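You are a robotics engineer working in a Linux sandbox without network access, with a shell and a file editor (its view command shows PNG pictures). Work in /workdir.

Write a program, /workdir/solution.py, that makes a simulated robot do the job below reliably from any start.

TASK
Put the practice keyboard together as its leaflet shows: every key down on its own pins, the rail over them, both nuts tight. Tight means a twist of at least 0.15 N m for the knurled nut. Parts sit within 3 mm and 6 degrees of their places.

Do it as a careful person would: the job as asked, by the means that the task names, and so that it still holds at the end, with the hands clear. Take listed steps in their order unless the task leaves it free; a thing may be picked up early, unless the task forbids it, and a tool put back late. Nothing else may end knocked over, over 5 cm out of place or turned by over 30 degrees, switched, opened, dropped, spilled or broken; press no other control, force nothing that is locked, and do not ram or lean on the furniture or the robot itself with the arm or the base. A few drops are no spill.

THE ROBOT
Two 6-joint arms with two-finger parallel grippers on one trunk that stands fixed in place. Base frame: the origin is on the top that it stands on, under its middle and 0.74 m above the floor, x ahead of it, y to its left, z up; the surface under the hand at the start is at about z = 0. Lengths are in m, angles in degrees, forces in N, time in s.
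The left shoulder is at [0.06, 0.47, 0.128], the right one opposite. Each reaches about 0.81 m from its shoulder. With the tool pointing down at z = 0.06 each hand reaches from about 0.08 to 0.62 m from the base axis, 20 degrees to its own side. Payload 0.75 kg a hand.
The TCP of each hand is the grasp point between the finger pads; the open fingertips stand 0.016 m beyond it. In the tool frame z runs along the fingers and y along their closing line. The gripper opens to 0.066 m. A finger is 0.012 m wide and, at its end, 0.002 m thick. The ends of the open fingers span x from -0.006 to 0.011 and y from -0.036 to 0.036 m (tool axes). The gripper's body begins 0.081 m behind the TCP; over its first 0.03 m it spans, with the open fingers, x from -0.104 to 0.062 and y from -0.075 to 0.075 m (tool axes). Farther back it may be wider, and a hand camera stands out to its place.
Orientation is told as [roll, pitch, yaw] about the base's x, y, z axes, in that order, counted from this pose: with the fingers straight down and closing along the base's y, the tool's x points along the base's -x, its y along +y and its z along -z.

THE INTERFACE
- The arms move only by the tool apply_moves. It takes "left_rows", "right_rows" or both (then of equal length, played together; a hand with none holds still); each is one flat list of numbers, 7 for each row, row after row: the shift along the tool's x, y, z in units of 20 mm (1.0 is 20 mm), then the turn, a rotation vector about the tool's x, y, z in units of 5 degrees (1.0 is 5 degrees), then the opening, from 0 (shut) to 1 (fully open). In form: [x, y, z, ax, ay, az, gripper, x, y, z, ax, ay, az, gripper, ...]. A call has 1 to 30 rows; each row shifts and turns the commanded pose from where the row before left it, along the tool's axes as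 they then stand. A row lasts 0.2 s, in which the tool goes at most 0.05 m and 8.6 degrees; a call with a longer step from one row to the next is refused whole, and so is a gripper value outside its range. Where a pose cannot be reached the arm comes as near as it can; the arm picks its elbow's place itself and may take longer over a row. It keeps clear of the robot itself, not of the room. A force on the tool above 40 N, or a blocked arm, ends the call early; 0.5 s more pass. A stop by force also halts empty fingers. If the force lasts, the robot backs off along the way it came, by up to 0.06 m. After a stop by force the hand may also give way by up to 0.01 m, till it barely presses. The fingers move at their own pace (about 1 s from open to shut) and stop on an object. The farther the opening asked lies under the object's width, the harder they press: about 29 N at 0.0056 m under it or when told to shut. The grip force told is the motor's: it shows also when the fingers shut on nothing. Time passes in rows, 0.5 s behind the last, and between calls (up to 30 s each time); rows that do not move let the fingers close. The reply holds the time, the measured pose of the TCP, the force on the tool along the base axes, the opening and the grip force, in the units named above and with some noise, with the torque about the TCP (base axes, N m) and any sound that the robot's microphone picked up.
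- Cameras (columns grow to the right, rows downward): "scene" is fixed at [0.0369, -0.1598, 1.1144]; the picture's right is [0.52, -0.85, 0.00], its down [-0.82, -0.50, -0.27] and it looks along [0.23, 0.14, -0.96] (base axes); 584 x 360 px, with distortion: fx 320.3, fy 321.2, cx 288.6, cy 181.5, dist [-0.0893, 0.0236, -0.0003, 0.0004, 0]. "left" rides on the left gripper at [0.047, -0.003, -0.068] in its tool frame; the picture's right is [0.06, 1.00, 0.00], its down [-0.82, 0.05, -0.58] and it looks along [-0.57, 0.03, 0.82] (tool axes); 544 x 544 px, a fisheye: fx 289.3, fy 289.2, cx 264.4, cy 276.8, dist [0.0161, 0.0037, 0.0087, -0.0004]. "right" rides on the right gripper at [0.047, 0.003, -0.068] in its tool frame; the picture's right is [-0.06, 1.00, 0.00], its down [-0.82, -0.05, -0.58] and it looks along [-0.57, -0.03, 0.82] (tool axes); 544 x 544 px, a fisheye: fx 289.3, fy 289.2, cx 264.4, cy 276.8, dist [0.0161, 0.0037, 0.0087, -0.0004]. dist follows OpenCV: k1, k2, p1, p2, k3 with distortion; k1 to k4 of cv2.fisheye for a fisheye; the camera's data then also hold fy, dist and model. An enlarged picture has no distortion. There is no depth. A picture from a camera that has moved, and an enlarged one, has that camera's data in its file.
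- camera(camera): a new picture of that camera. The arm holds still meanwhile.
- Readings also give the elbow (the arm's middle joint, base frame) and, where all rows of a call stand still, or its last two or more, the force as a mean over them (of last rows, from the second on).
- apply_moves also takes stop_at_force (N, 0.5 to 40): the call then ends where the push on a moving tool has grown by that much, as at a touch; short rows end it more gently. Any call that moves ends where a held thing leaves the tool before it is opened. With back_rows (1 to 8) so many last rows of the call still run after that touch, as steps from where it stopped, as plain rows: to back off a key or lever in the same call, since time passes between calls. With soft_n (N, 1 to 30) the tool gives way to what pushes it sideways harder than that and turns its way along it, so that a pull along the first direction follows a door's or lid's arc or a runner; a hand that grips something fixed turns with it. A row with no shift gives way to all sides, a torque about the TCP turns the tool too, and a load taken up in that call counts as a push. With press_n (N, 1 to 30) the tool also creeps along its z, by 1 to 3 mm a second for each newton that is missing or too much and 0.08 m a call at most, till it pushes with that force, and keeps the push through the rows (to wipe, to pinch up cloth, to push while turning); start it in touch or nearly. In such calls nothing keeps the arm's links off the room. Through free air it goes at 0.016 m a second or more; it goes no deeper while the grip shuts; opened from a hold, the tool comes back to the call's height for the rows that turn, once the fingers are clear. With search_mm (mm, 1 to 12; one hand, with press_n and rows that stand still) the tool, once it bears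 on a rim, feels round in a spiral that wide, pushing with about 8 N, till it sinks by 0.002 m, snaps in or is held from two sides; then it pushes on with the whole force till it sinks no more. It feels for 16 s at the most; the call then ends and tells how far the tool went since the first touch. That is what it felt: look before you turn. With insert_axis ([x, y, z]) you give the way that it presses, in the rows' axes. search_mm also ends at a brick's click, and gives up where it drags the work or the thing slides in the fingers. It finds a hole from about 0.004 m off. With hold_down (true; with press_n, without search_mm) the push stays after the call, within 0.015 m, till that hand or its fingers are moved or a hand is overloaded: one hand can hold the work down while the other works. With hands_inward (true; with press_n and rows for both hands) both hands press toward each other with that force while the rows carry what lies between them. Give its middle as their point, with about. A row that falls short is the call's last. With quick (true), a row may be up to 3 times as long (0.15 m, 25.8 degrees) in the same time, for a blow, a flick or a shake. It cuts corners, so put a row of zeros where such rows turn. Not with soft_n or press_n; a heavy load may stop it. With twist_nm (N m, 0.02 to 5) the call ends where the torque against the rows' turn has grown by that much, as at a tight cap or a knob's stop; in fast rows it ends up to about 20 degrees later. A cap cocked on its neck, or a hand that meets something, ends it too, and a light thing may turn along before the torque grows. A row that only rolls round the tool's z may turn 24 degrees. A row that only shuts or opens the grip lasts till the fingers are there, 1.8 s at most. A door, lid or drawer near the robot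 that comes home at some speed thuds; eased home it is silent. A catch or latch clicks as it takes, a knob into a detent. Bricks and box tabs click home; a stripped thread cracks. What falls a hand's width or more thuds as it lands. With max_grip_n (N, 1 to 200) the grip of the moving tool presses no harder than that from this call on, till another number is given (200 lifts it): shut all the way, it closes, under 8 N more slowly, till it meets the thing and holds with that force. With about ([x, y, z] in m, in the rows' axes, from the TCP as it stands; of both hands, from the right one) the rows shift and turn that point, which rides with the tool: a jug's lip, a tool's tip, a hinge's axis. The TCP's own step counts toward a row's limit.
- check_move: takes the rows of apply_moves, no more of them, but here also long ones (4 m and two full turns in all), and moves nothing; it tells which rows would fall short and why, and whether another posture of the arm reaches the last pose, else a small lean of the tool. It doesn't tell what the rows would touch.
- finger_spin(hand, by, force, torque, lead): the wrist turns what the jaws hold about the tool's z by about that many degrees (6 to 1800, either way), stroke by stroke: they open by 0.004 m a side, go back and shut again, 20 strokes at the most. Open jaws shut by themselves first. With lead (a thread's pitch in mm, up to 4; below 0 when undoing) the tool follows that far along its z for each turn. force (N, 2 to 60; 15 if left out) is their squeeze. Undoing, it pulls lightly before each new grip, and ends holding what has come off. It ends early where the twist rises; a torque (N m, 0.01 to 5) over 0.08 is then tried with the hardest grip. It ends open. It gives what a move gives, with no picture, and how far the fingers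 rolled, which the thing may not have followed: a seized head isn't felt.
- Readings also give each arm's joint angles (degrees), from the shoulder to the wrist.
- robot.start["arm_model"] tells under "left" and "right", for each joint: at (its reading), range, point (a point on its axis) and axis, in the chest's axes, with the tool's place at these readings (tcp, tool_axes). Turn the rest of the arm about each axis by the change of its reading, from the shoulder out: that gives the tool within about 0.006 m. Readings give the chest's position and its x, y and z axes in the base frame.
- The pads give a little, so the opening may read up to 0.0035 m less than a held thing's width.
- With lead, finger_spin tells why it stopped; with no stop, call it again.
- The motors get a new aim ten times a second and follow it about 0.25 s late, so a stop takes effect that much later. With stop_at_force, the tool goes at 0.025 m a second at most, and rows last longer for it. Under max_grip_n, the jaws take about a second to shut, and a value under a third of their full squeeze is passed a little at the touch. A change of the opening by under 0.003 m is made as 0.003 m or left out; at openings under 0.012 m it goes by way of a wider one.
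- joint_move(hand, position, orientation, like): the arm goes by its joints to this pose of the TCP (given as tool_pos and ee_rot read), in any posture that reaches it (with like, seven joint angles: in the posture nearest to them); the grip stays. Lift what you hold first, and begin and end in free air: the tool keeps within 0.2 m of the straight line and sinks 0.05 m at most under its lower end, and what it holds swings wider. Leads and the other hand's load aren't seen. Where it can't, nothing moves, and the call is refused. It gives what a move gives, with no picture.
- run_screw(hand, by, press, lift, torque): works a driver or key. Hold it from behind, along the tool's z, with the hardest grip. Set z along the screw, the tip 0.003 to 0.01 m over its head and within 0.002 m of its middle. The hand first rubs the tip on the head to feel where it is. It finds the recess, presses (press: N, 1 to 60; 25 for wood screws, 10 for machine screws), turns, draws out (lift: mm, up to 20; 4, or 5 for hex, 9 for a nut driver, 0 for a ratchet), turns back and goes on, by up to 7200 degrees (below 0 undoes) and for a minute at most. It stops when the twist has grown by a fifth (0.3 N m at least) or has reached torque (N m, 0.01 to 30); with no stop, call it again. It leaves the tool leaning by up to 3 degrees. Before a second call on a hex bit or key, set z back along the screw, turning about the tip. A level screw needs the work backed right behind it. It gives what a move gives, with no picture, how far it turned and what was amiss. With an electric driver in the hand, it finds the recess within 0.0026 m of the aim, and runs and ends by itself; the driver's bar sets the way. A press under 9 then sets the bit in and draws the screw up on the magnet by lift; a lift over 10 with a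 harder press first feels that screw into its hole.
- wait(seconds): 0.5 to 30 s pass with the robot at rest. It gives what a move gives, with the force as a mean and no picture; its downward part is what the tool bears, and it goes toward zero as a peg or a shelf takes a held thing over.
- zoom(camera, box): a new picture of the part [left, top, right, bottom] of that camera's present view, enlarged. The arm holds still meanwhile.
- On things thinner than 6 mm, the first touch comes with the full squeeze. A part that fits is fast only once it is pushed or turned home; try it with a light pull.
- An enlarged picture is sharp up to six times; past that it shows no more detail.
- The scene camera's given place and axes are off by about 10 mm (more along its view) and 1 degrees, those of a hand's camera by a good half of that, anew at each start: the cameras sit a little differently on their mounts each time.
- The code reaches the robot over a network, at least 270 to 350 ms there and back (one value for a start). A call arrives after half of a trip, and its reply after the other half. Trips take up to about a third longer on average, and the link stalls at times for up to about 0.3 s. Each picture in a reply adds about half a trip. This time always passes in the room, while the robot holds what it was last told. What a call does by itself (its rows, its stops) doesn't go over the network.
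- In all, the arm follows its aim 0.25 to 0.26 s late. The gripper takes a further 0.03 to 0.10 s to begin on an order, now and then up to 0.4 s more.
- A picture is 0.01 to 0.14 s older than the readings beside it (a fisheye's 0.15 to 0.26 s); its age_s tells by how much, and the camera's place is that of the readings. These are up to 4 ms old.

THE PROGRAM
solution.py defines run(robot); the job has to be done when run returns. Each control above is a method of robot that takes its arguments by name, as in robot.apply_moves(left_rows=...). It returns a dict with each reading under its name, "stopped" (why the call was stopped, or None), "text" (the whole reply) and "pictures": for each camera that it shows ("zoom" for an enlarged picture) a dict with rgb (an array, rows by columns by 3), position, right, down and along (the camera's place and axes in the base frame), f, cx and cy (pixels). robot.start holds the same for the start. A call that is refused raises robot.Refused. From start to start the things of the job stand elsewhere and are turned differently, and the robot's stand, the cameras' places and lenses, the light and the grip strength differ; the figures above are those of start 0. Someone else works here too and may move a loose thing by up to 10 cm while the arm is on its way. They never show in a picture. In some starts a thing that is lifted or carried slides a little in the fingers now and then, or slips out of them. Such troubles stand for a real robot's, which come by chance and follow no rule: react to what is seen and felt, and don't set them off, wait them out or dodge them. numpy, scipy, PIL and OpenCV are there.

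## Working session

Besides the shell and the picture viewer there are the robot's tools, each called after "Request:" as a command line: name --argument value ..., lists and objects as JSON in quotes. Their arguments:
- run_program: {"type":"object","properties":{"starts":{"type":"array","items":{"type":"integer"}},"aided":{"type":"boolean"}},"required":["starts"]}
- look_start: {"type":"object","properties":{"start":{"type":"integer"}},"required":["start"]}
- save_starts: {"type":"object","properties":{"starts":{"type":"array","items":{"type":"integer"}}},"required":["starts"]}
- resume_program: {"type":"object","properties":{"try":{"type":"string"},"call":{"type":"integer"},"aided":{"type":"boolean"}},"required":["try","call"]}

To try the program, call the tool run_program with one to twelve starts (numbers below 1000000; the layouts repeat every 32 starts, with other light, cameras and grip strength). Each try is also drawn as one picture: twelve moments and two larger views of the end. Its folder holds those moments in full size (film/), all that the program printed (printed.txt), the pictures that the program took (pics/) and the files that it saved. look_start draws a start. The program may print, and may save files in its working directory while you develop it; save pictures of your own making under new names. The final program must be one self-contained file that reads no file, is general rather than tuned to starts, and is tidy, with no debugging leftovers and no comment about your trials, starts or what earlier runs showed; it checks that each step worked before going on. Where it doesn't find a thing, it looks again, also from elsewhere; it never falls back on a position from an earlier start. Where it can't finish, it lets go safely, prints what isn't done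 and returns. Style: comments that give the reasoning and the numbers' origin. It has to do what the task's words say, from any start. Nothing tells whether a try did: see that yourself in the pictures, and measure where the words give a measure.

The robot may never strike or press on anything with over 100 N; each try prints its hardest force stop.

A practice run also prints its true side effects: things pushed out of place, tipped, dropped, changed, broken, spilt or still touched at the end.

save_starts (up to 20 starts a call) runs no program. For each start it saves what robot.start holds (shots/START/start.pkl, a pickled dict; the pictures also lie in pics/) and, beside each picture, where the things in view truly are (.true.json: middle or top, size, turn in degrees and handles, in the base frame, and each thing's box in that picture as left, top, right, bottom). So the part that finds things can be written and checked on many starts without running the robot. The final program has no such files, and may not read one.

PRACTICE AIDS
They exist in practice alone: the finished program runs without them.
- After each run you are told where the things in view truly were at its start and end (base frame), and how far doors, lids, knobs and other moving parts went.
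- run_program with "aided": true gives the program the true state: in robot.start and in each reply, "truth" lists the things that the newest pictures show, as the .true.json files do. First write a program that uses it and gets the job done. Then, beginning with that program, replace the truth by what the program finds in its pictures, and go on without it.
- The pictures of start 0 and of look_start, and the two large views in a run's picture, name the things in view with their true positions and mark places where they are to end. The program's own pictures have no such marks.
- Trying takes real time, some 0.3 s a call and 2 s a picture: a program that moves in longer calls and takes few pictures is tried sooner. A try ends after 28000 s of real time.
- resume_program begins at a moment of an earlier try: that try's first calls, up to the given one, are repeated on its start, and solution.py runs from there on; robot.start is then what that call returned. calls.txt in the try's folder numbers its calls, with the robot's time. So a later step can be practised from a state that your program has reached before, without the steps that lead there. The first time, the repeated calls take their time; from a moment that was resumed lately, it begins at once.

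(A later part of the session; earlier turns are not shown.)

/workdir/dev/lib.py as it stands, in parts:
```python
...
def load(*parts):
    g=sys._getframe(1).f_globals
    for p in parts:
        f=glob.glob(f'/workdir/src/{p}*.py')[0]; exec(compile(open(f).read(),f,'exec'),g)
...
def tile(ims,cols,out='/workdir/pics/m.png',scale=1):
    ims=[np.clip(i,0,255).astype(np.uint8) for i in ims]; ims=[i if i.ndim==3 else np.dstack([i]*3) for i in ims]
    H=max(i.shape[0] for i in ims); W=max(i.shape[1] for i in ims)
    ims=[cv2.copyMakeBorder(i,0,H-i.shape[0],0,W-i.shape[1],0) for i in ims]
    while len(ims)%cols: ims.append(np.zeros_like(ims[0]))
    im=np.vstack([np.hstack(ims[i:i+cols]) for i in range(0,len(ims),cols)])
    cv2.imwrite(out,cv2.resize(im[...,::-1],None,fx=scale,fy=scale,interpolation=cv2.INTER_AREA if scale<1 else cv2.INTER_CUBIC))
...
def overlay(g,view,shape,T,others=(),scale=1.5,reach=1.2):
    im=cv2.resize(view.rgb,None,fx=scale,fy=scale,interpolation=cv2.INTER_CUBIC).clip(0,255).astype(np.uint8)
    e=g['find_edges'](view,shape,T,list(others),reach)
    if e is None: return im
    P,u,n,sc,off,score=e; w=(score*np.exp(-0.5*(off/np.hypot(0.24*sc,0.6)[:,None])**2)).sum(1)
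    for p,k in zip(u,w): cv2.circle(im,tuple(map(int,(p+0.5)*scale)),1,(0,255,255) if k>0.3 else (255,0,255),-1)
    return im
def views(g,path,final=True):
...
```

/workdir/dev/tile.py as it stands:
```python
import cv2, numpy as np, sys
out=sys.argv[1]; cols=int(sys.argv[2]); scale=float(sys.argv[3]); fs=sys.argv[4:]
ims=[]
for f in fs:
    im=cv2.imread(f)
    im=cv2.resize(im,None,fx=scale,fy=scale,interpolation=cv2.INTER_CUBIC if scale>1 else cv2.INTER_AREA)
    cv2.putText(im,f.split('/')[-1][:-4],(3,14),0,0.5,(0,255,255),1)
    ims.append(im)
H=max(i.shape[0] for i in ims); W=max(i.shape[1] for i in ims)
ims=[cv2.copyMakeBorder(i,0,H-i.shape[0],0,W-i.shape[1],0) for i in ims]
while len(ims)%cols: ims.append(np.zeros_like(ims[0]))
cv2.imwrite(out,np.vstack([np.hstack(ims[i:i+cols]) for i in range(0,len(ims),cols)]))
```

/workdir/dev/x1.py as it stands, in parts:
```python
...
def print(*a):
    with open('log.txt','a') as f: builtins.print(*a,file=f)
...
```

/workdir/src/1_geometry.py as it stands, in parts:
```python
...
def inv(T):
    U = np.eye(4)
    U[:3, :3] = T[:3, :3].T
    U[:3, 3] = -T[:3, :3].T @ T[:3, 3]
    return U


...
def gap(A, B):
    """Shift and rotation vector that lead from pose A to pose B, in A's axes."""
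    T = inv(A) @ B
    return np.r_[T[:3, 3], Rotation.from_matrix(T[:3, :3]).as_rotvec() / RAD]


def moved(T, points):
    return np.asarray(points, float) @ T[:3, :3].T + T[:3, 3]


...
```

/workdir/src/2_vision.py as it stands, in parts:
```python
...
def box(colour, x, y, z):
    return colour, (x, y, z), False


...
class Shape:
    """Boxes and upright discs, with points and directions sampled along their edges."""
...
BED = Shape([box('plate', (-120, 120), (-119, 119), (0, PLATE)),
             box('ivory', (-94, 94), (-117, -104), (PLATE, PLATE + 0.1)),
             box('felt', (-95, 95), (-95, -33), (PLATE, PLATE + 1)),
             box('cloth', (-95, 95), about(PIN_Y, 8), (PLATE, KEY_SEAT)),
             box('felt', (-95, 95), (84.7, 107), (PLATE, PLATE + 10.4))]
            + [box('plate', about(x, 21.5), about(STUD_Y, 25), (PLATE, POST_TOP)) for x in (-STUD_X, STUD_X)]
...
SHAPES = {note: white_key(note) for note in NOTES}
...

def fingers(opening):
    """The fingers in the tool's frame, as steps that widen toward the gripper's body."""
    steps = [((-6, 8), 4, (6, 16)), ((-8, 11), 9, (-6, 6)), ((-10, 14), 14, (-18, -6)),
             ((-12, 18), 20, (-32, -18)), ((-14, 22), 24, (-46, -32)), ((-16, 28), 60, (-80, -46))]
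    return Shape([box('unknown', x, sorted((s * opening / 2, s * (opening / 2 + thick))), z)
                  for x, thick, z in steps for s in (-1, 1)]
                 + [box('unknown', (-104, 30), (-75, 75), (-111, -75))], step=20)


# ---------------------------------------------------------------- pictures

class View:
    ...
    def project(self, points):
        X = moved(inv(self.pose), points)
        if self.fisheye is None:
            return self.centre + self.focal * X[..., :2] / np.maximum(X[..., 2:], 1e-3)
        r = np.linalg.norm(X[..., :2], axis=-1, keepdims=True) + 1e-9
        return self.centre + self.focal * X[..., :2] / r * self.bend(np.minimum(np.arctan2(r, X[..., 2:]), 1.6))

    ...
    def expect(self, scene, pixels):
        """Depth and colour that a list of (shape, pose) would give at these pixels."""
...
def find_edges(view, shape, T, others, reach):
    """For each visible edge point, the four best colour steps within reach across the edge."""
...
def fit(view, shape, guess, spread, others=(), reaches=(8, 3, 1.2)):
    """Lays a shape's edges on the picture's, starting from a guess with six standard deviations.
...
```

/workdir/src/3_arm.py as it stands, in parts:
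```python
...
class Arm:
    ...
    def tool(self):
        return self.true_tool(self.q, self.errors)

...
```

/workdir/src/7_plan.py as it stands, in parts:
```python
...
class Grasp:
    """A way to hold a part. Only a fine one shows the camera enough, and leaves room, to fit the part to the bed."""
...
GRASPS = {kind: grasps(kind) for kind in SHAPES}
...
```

```bash
cd /workdir; cat > dev/show.py <<'E'
import sys; sys.path.insert(0,'dev')
from lib import *
load(1,2,3,4,5,6,7)
run=glob.glob(f'runs/{sys.argv[1]}')[0]; cols=int(sys.argv[2]); sc=float(sys.argv[3])
A,V=views(globals(),run,final=False); ims=[]
for n in map(int,sys.argv[4:]):
    v=V[n]; im=cv2.resize(v.rgb,None,fx=sc,fy=sc,interpolation=cv2.INTER_CUBIC).clip(0,255).astype(np.uint8)
    F=[(BED if k=='bed' else SHAPES[k],T) for k,T in v.log['fits']]
    for i,(sh,T) in enumerate(F):
        e=find_edges(v,sh,T,[f for f in F if f[0] is not sh],1.2)
        if e is None: continue
        P,u,nn,s,off,score=e; w=(score*np.exp(-0.5*(off/np.hypot(0.24*s,0.6)[:,None])**2)).sum(1)
        for p,k in zip(u,w): cv2.circle(im,tuple(map(int,(p+0.5)*sc)),1,(0,255,255) if k>0.3 else (255,0,255),-1)
    cv2.putText(im,f'{n} {v.tag} {v.arm.side}',(3,16),0,0.6,(255,255,0),2); ims.append(im)
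tile(ims,cols)
E
python3 dev/show.py 013_start0 2 1.6 39 49 57 59; ls -l --time-style=full-iso runs/013_start0/pics | awk '{print $7,$9}' | sed -n '10p;100p;200p;300p'; ls -l --time-style=full-iso runs/013_start2 runs/013_start0 | awk '{print $7,$9}'; ls runs/013_start0/pics | wc -l
```

```text
00:00:00.000000000 008_left.json
00:00:00.000000000 175_left.json
00:00:00.000000000 396_right.json
00:00:00.000000000 623_left.json
 
 
00:00:00.000000000 calls.txt
20:39:59.524558200 film
00:00:00.000000000 film.png
20:39:18.644556475 log.pkl
20:39:10.308556124 log.txt
20:39:10.057469622 pics
20:09:43.784032926 printed.txt
20:09:43.508481603 solution.py
 
 
 
00:00:00.000000000 calls.txt
20:13:48.888491953 film
00:00:00.000000000 film.png
20:13:37.276491463 log.pkl
20:13:37.260491462 log.txt
20:13:37.107885482 pics
20:13:37.264491463 printed.txt
20:09:43.613346404 solution.py
316
```

View /workdir/pics/m.png

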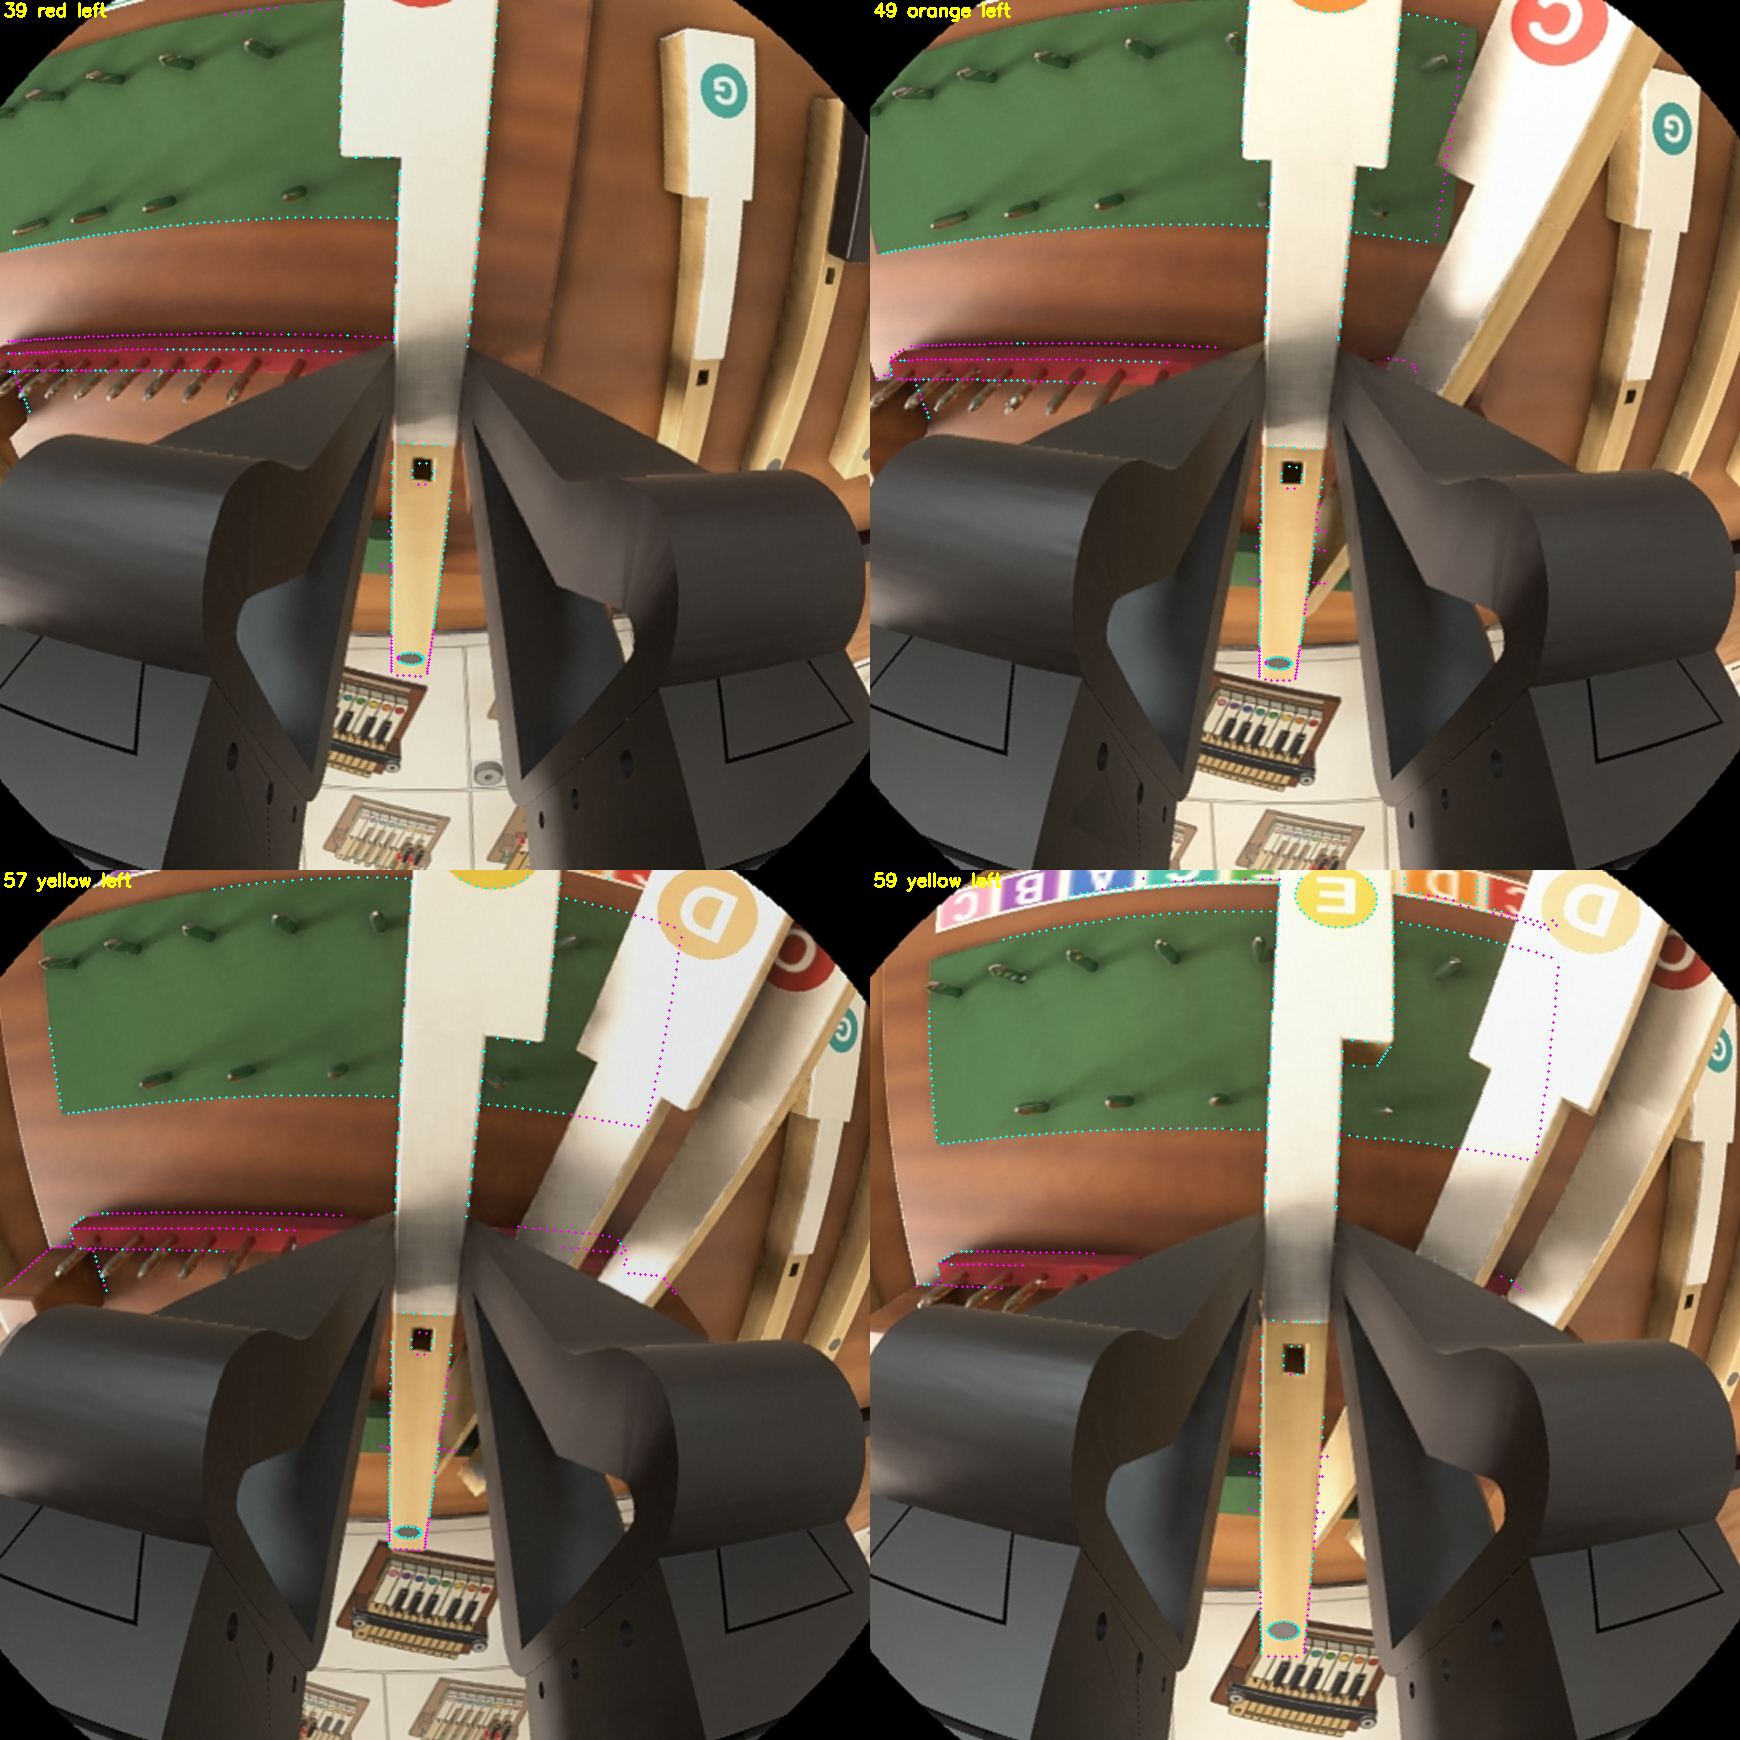

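```bash
cd /workdir; grep -E "^[a-z]|off|SEATED|down|vs grasp" runs/013_start0/log.txt | sed -n '44,140p' | cut -c1-90; awk '{print $4}' runs/013_start0/calls.txt | sort | uniq -c
```

```text
  down [-1.02  0.42 -0.46  0.13  0.26  0.15]
  vs grasp [-0.21 -0.52  0.45 -0.13 -0.27 -0.2 ]
  off [ 0.84  1.8  30.26  0.09  0.18 -0.13] [0.4, -2.1, 1.8]
  off [-0.68 -0.65 24.38 -0.21  0.44 -0.  ] [0.6, -3.3, 2.4]
  off [ 0.34 -1.66 23.01 -0.34  0.52 -0.02] [1.5, -0.8, 1.8]
  off [ 0.55 -0.97 13.33  0.51 -0.1   0.03] [1.7, -6.7, 3.4]
  off [ 0.45  1.16  3.46  6.73  0.3  -0.7 ] [-0.1, 0.4, 5.5]
  SEATED 78 0.87 [ 0.21  0.84  1.6   4.44  0.13 -0.96]
blue right -18/90/0/0 goal
  down [ 0.25  1.5   0.04  0.28 -0.24  0.36]
  vs grasp [ 0.07 -1.35  0.31 -0.25  0.5  -0.09]
  off [-0.17  1.13 29.9   0.66  0.3   0.17] [1.1, 1.1, 2.0]
  off [ 2.84 -0.11 25.12 -0.39 -0.27 -0.22] [-0.5, -1.9, 0.5]
  off [-0.23 -0.09 29.1  -0.35  0.11  0.11] [0.9, 1.9, 2.2]
  off [-0.53  0.4  17.73  1.89  0.11 -0.11] [0.6, 0.4, 1.7]
  off [ 0.34 -0.52  1.05 -0.66 -0.21 -0.27] [0.4, 0.7, 2.9]
  SEATED 87 0.98 [ 0.17 -0.51 -1.95 -0.47 -1.12 -0.03]
purple right -18/90/0/0 goal
  down [-1.27  0.04  0.09  0.09  0.09 -0.02]
  vs grasp [ 0.53 -0.14 -2.36 -2.12  0.09 -0.44]
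  off [-0.5  -0.79 32.22  1.3   0.22 -0.23] [-0.3, 1.3, 2.4]
  off [ 0.66 -0.14 27.13  0.39  0.16 -0.06] [-0.3, 0.8, 0.1]
  off [-0.54  0.58 32.67  2.35  0.23  0.48] [-0.2, 0.3, 1.3]
  off [ 0.65 -2.43 12.87 -3.68  0.67 -0.58] [-0.3, -1.6, 1.3]
  off [-0.    1.15  5.4   2.49 -0.11  0.  ] [0.4, 0.4, 2.5]
  SEATED 96 0.96 [ 0.2   1.07 -1.91 -0.4  -1.01 -0.05]
pink left -18/90/0/0 (np.float64(140.0), np.float64(57.0), -15)
  down [-1.25 -1.27 -0.76  0.03  0.21  0.09]
  vs grasp [-0.29  0.8   0.26 -0.06 -0.22 -0.26]
pink right -18/90/0/0 goal
  down [ 0.83 -0.49 -1.24 -0.14 -0.25  0.05]
  vs grasp [-0.2   0.59  2.46  0.23  0.21  0.34]
  off [ 0.31  0.8  35.43  0.61  0.16 -0.27] [0.8, 0.8, 2.3]
  off [-0.88 -0.02 30.78  0.02  0.15 -0.14] [0.3, 0.9, 2.3]
  off [-0.73 -0.38 31.3  -0.01  0.16 -0.27] [0.3, 0.9, 2.3]
  off [-1.51 -0.   15.8   0.15  0.03 -0.04] [0.8, 1.5, 2.2]
  off [-1.17 -0.3   9.56  0.25  0.34  0.01] [0.8, 1.9, 3.4]
  SEATED 109 0.92 [ 0.05  0.29 -0.94 -0.59 -0.12  0.08]
sharp left -20/90/0/0 goal
  down [ 0.47 -3.62 -1.81 -0.37  0.01  0.08]
  vs grasp [-0.54  3.62  1.79  0.48 -0.23 -0.15]
  off [ 1.86  0.73 34.88  0.18 -0.24 -0.07] [0.7, -1.9, 9.6]
  off [ 0.67  1.4  26.46  5.54 -0.06  0.28] [-0.7, -0.4, 4.2]
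  off [ 0.06 -0.59 23.9  -0.29  0.19 -0.1 ] [1.6, -1.6, 1.6]
  off [ 0.49 -0.51 16.34 -0.42  0.21  0.03] [0.2, -0.2, 5.2]
  off [ 0.96  1.22 12.21 -0.1  -0.27  0.29] [-2.9, 3.7, 23.3]
  SEATED 118 0.22 [-0.8   0.87 -1.11 -0.18 -0.07  0.92]
sharp right -20/90/-10/0 goal
  down [-0.37  0.01  0.03  0.4  -0.04  0.13]
  vs grasp [ 0.3   1.41 -1.45  0.38  0.18 -0.21]
  off [-2.19  2.22 29.25 -3.65 -0.55 -0.22] [2.0, 6.5, 2.0]
  off [ 1.79 -0.23 22.66  0.46 -0.99  0.23] [-0.9, -4.1, -0.7]
  off [ 1.04  4.84 29.71  8.19 -0.86 -0.13] [0.4, 1.5, 1.0]
  off [-1.33  9.35 24.82  7.88  0.14 -0.  ] [-2.1, -3.6, 2.9]
  off [-2.12  9.27 23.94 13.18  1.29 -0.79] [-0.9, -5.3, 17.5]
  SEATED 127 0.40 [-0.48  1.17  1.37 -0.14 -0.06 -0.25]
sharp right -20/90/0/0 goal
  down [-0.15  0.45 -0.09 -0.    0.22  0.32]
  vs grasp [ 0.25  4.54  3.68 10.43  0.34 -0.04]
  off [ 0.92  0.55 30.4   1.56 -0.42  0.6 ] [0.4, 0.9, 2.4]
  off [ 0.98  2.48 23.17  1.45 -0.7   0.01] [1.3, 4.0, 2.5]
  off [ 0.94  3.8  31.64  8.77 -0.26  0.34] [1.1, 1.2, 1.4]
  off [-1.89  1.44 23.6   8.39  0.02 -0.14] [-5.4, -6.9, 1.0]
  off [-3.2  -3.53 16.39 -1.78  0.52 -0.56] [-8.5, -12.4, 15.4]
  SEATED 136 0.15 [ 0.51 -0.41 -1.96 -0.29 -0.02 -0.54]
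sharp right -20/90/0/0 goal
  down [-0.23 -0.52 -0.84 -0.1   0.11  0.1 ]
  vs grasp [-0.08 -0.62  1.35 -2.96  0.23 -0.27]
  off [ 2.05  6.01 28.09  3.48 -1.13  0.23] [0.5, 2.2, 1.3]
  off [ 1.04  2.1  24.76  2.4  -0.33  0.11] [0.4, 1.1, 1.4]
  off [ 0.34  2.64 27.02  2.47 -0.11  0.14] [0.8, 2.1, 2.1]
  off [ 0.1   5.99 20.12  7.59  0.1  -0.26] [0.1, 0.3, 2.1]
  off [ 0.15 -1.23  1.82 -6.14  0.04 -0.54] [-4.6, -9.7, 2.5]
  SEATED 145 0.46 [ 0.11 -0.81 -0.85 -1.86  0.   -0.22]
sharp left -20/90/-20/0 goal
  down [ 2.13  0.18  0.87  0.19 -0.46  0.25]
  vs grasp [-0.73  0.01  0.46 -0.26  0.03  0.5 ]
  off [-0.76  8.52 39.62  1.48  0.37 -0.55] [1.9, -7.6, 1.3]
  off [ 0.57  1.16 19.26 -0.61  0.7   0.46] [0.7, -2.8, 2.8]
  off [-0.43 -3.24  9.63 -9.82  0.72 -0.04] [1.4, -5.8, 2.0]
  off [-0.01 -2.2  -4.6  -9.34  1.18 -0.43] [1.3, -14.6, -1.8]
  off [ 0.95 -2.32 -8.97 -6.19  0.38 -0.46] [3.7, -17.0, -1.5]
  SEATED 154 0.48 [-0.2   0.79 -2.95 -1.8   0.07 -1.85]
    461 apply_moves
    155 camera
```

```bash
cd /workdir; python3 dev/tile.py pics/m.png 2 1 $(ls runs/013_start2/pics/*right.png | tail -2); tail -8 runs/013_start2/calls.txt
```

```text
68 181.3 s camera
69 188.9 s apply_moves
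70 193.9 s apply_moves
71 200.8 s apply_moves
72 202.8 s apply_moves
73 203.2 s camera
74 205.8 s apply_moves
75 206.2 s camera
```

View /workdir/pics/m.png

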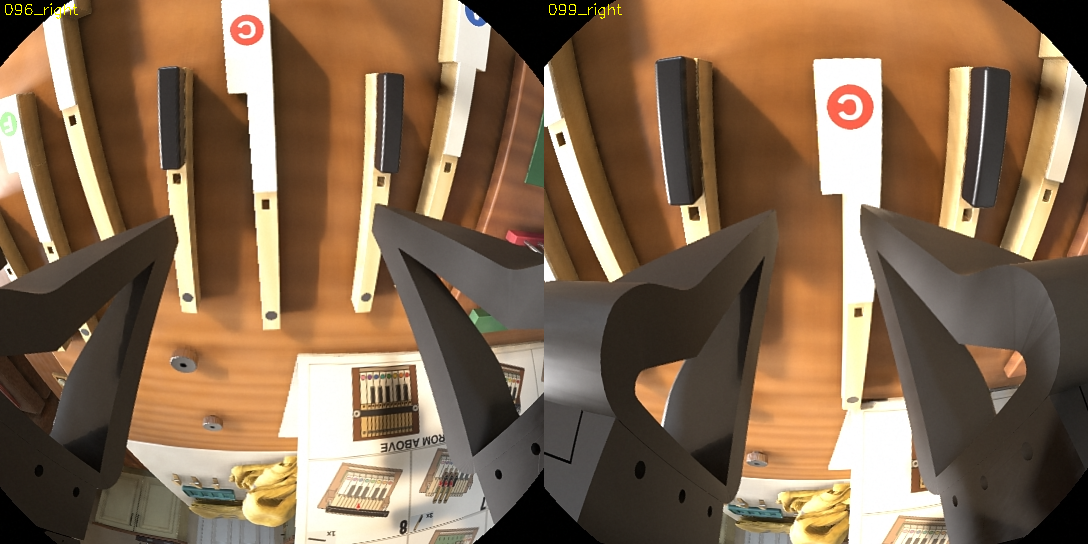

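```bash
cd /workdir; cat > dev/q2.py <<'E'
import sys; sys.path.insert(0,'dev')
from lib import *
load(1,2,3,4,5,6,7)
run=glob.glob(f'runs/{sys.argv[1]}')[0]
A,V=views(globals(),run,final=False)
for v in V[30:]:
    o=''
    for k,T in v.log['fits']:
        if k=='bed': continue
        b=SHAPES[k].box; c=moved(T,(b[...,0].min(0)+b[...,1].max(0))/2)
        C=[t for t in v.log['truth'] or [] if t['name'].startswith(k)]
        if not C: continue
        t=min(C,key=lambda t:np.linalg.norm(np.array(t['centre'])*1000-c))
        o+=f"{v.n} {v.arm.side[0]} {k} z={c[2]:.0f} err={(c-np.array(t['centre'])*1000).round(1)} tilt {np.degrees(np.arccos(T[2,2])):.1f}/{t['tilt']}"
    if o and (v.n<36 or 60<v.n<97 or 128<v.n<146): print(o)
E
python3 dev/q2.py 013_start0;  python3 dev/show.py 013_start0 3 1.1 32 33 130 131 82 86
```

```text
30 r red z=9 err=[ 1.2  3.9 -0.4] tilt 0.4/0
31 r red z=9 err=[ 1.   3.8 -0.5] tilt 0.6/0
32 r red z=56 err=[0.3 4.  2.5] tilt 1.7/0
33 r red z=24 err=[-4.1  1.5 -0.4] tilt 0.8/1
34 l red z=8 err=[-3.8  1.4 -1.2] tilt 0.0/0
35 l red z=8 err=[-4.   1.1 -0.9] tilt 0.0/0
61 r green z=9 err=[3.6 4.2 0.3] tilt 0.8/0
62 r green z=9 err=[ 3.4  4.2 -0.1] tilt 0.9/0
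63 r green z=59 err=[3.7 4.5 2.8] tilt 3.4/1
64 r green z=68 err=[-3.5  4.1 -2.5] tilt 5.2/6
65 r green z=61 err=[-2.2  4.4 -1.8] tilt 2.0/3
66 r green z=55 err=[-2.7  3.3 -3.7] tilt 2.8/1
67 r green z=49 err=[-3.3  3.8 -3.3] tilt 1.7/3
68 r green z=53 err=[-2.3  4.7  0.7] tilt 3.8/3
69 r green z=29 err=[-0.9  2.3 -6.6] tilt 1.2/2
70 l teal z=8 err=[-5.4  3.8 -1.2] tilt 0.5/0
71 l teal z=8 err=[-5.3  4.  -0.9] tilt 0.5/0
72 l teal z=50 err=[-5.5  4.5 -1. ] tilt 0.9/1
73 l teal z=64 err=[-2.9  4.6 -1. ] tilt 0.2/1
74 l teal z=57 err=[-3.   3.6 -0.7] tilt 0.7/1
75 l teal z=56 err=[-3.1  3.9 -0.7] tilt 0.9/1
76 l teal z=46 err=[-3.5  4.6 -1.6] tilt 0.5/1
77 l teal z=36 err=[-2.5  4.  -1.9] tilt 6.7/7
78 l teal z=34 err=[-2.5  3.8 -3.1] tilt 4.8/7
79 r blue z=8 err=[-0.8  4.  -1.2] tilt 0.6/0
80 r blue z=8 err=[-0.6  4.1 -0.9] tilt 0.7/0
81 r blue z=52 err=[-0.1  4.3 -1.3] tilt 1.0/1
82 r blue z=63 err=[-2.9  4.7 -2.1] tilt 1.1/1
83 r blue z=59 err=[-2.1  4.1 -1.5] tilt 0.2/1
84 r blue z=63 err=[-2.6  4.2 -2.4] tilt 0.3/1
85 r blue z=51 err=[-2.3  4.3 -1. ] tilt 2.0/1
86 r blue z=35 err=[-1.8  3.8 -1.1] tilt 0.6/1
87 r blue z=31 err=[-1.9  4.1 -1.6] tilt 0.9/0
88 r purple z=9 err=[ 2.1  3.7 -0.1] tilt 0.8/0
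89 r purple z=9 err=[ 2.   3.7 -0.2] tilt 1.1/0
90 r purple z=53 err=[ 2.6  3.5 -2.3] tilt 2.0/1
91 r purple z=66 err=[-2.3  4.1 -3.2] tilt 1.5/3
92 r purple z=61 err=[-1.7  4.1 -2.2] tilt 0.6/1
93 r purple z=66 err=[-2.3  4.3 -0.8] tilt 2.4/1
94 r purple z=47 err=[-2.2  3.2 -4.9] tilt 3.8/1
95 r purple z=39 err=[-1.9  3.7 -0.9] tilt 2.5/2
96 r purple z=31 err=[-1.3  4.5 -1.6] tilt 0.9/0
129 r sharp z=13 err=[ 3.1  4.8 -1. ] tilt 0.8/0
130 r sharp z=63 err=[4.4 5.1 5.6] tilt 9.8/0
131 r sharp z=70 err=[-0.1  3.7  3. ] tilt 3.8/7
132 r sharp z=63 err=[-0.1  2.7  0.1] tilt 3.7/6
133 r sharp z=74 err=[-0.2  3.5  6.1] tilt 11.0/7
134 r sharp z=66 err=[-2.8  4.3  4.8] tilt 10.6/5
135 r sharp z=55 err=[-3.   5.5 -8.2] tilt 0.7/2
136 r sharp z=36 err=[ -3.6 -18.6 -14.6] tilt 0.1/97
137 r sharp z=13 err=[ 3.7  4.9 -1.4] tilt 0.4/0
138 r sharp z=13 err=[ 3.1  4.5 -1.5] tilt 0.5/0
139 r sharp z=55 err=[ 3.9  5.3 -2.2] tilt 3.0/0
140 r sharp z=69 err=[-0.2  4.4 -4.8] tilt 5.8/5
141 r sharp z=65 err=[-0.5  3.5 -5.6] tilt 4.6/2
142 r sharp z=68 err=[ 0.4  2.8 -4.4] tilt 4.7/1
143 r sharp z=62 err=[1.3 2.6 2.4] tilt 9.8/3
144 r sharp z=39 err=[-2.6  3.9 -7.8] tilt 3.9/6
145 r sharp z=37 err=[-1.7  5.  -0.5] tilt 1.5/0
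```

View /workdir/pics/m.png

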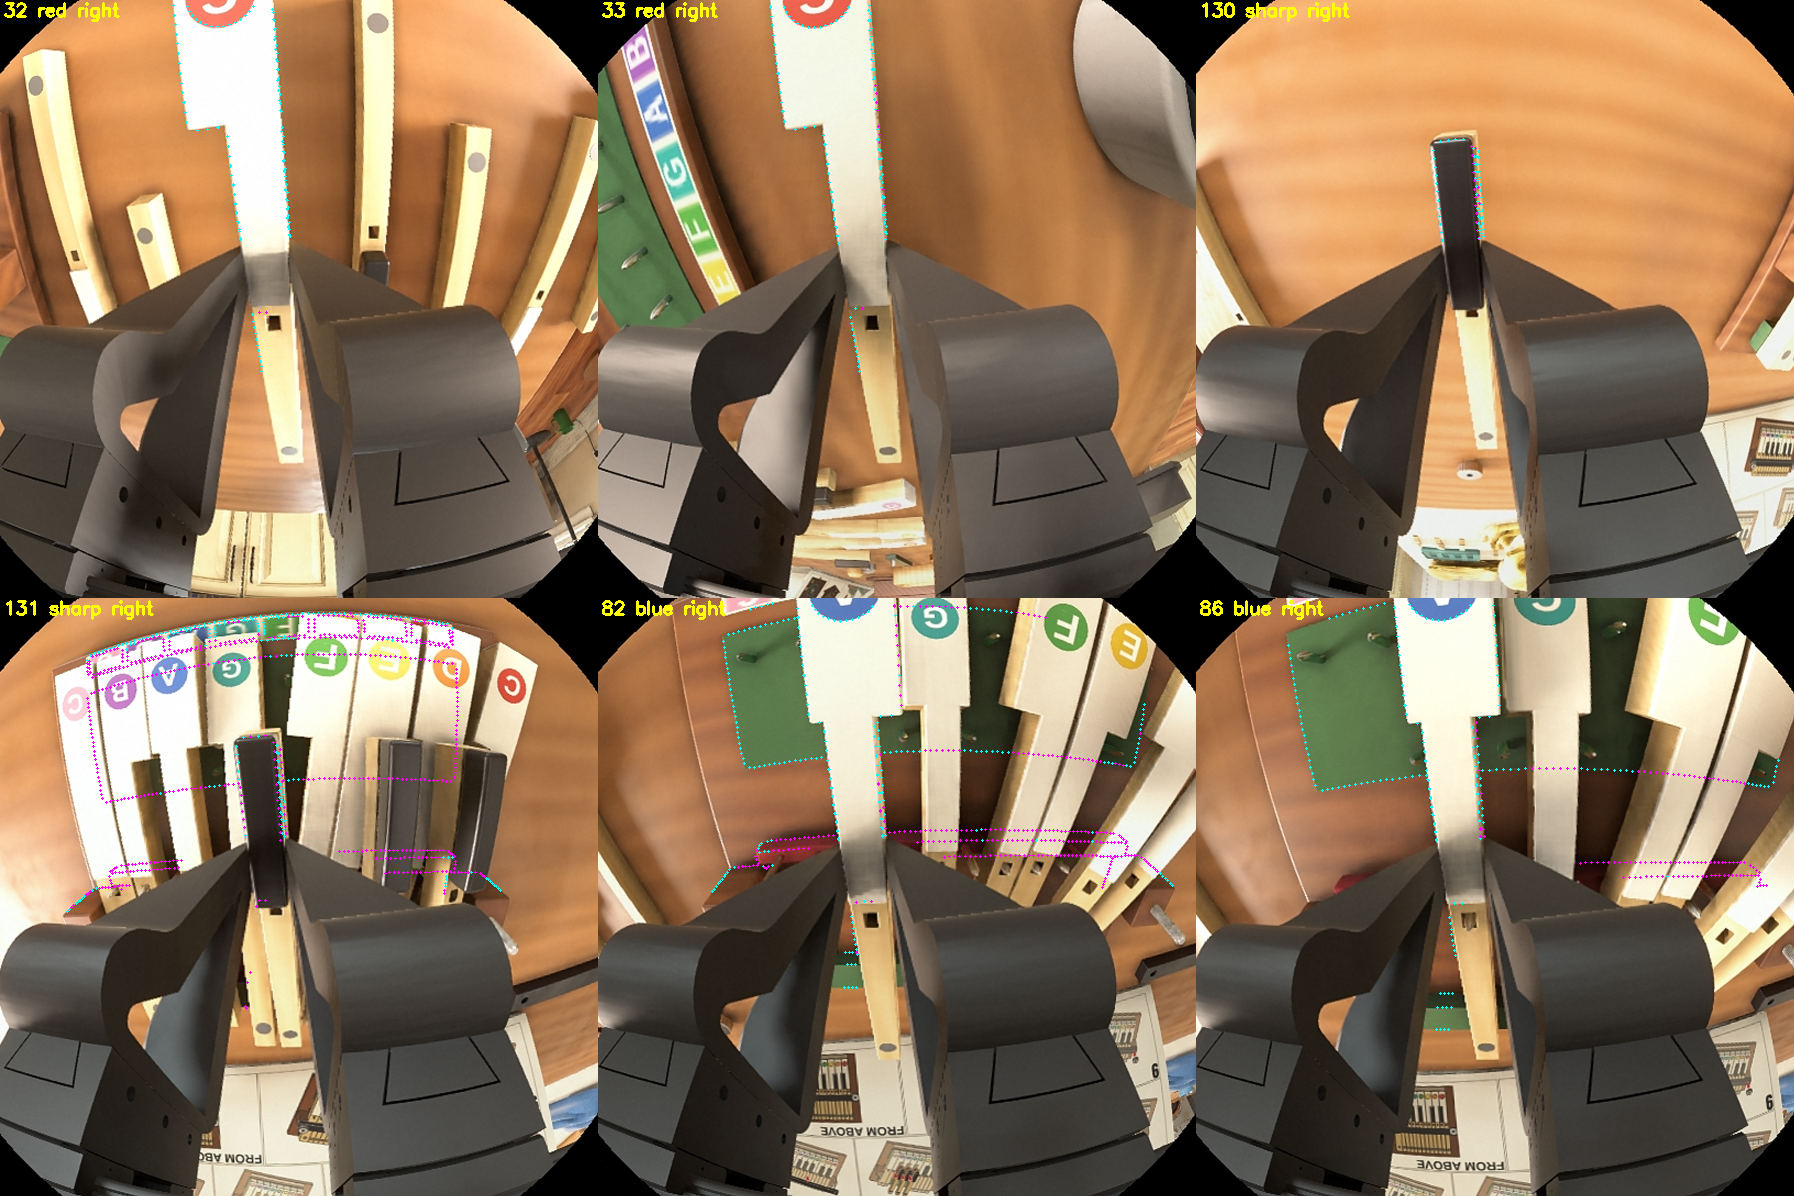

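```bash
cd /workdir; python3 - <<'E'
s=open('src/2_vision.py').read()
a=s.index("def fingers("); b=s.index("# ---------------------------------------------------------------- pictures")
s=s[:a]+'''def fingers(opening):
    """The fingers in the tool's frame, as steps that widen, and draw apart, toward the gripper's body."""
    steps = [((-6, 7), (0, 4), (6, 16)), ((-8, 10), (0, 9), (-6, 6)), ((-10, 13), (1, 14), (-18, -6)),
             ((-12, 17), (2.5, 20), (-32, -18)), ((-14, 20), (4, 24), (-46, -32)), ((-16, 16), (5, 60), (-80, -46)),
             ((16, 28), (9, 60), (-80, -46))]
    return Shape([box('unknown', x, sorted(s * (opening / 2 + np.array(y))), z) for x, y, z in steps for s in (-1, 1)]
                 + [box('unknown', (-104, 30), (-75, 75), (-111, -75))], step=20)


'''+s[b:]
open('src/2_vision.py','w').write(s)
E
cat > /tmp/a.py <<'E'
import sys; sys.path.insert(0,'dev')
from lib import *
load(1,2,3,4,5,6,7)
A,V=views(globals(),'runs/013_start0',final=False); ims=[]
for n in (32,130,39,30,31,34):
    v=V[n]; px=np.stack(np.meshgrid(np.arange(544.),np.arange(544.)),-1).reshape(-1,2)
    h=np.isfinite(v.expect([],px)[0]).reshape(544,544).astype(np.uint8)
    im=np.clip(v.rgb*1.3,0,255).copy(); im[cv2.morphologyEx(h,cv2.MORPH_GRADIENT,np.ones((2,2)))>0]=(0,255,0); ims.append(im)
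tile(ims,3)
E
python3 /tmp/a.py
```

```text
(no output)
```

View /workdir/pics/m.png

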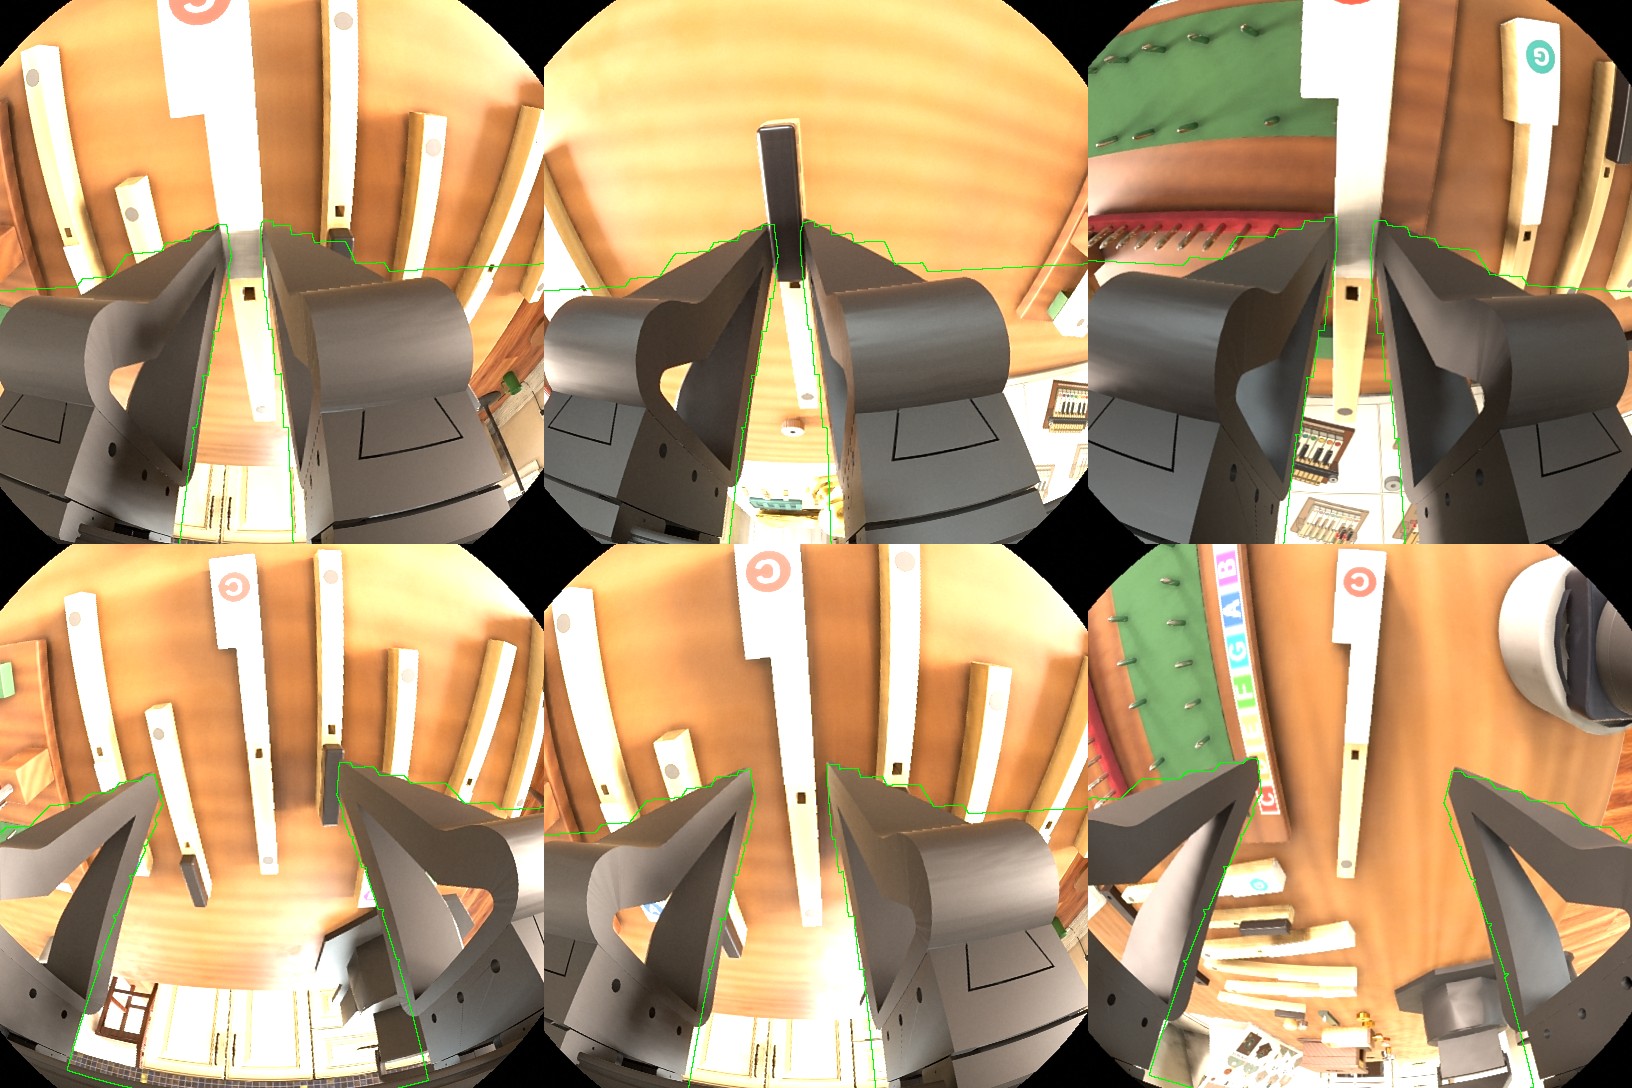

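```bash
cd /workdir; sed -i 's/((-16, 16), (5, 60), (-80, -46))/((-16, 16), (6, 60), (-80, -46))/; s/((16, 28), (9, 60), (-80, -46))/((16, 28), (11, 60), (-80, -46))/' src/2_vision.py
cat > /tmp/a.py <<'E'
import sys; sys.path.insert(0,'dev')
from lib import *
load(1,2,3,4,5,6,7)
A,V=views(globals(),'runs/013_start0',final=False); ims=[]
for n in (111,112,129,130,138,139,147,148):
    v=V[n]; k,T=v.log['fits'][0]
    if n in (112,130,139,148):
        u=V[n-1]; T=v.tool@inv(GRASPS['sharp'][0].pose if n!=148 else Grasp(-20,20,10,90,-20,0,1,0).pose)
    U,q,H=fit(v,SHAPES[k],T,(2,5,3,5,1,1),reaches=(6,2.5,1.2)); print(n,q,gap(T,U),np.degrees(np.arccos(U[2,2])))
    im=overlay(globals(),v,SHAPES[k],U,scale=2.6); c=(v.project(moved(U,[0,-10,18]))*2.6).astype(int)
    ims.append(im[150:1250,max(0,c[0]-110):c[0]+110])
tile(ims,8)
E
python3 /tmp/a.py
```

```text
111 0.8041237113402062 [-0.07  0.34 -1.07  0.69  0.05 -0.03] 1.0301919096097194
112 0.7710843373493976 [-0.55  3.68  1.58  0.6  -0.32 -0.17] 0.9865452709706305
129 0.7701612903225806 [-0.04 -0.19  0.88 -0.54 -0.07 -0.03] 1.2950236682370428
130 0.7189189189189189 [ 0.05 -0.34  0.73  0.6   0.11 -0.16] 0.044488995467323385
138 0.717948717948718 [ 0.04 -0.05  0.14 -0.06 -0.26 -0.09] 0.669873387012241
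139 0.6086956521739131 [-0.23 -0.13  3.83 -1.05  0.07 -0.18] 1.1247950728981921
147 0.7130801687763713 [-0.18  1.08 -1.65  0.84  0.32 -0.02] 1.176972983627307
148 0.8444444444444444 [-0.68  0.32  0.1  -0.1  -0.35  0.48] 1.5736533501088983
```

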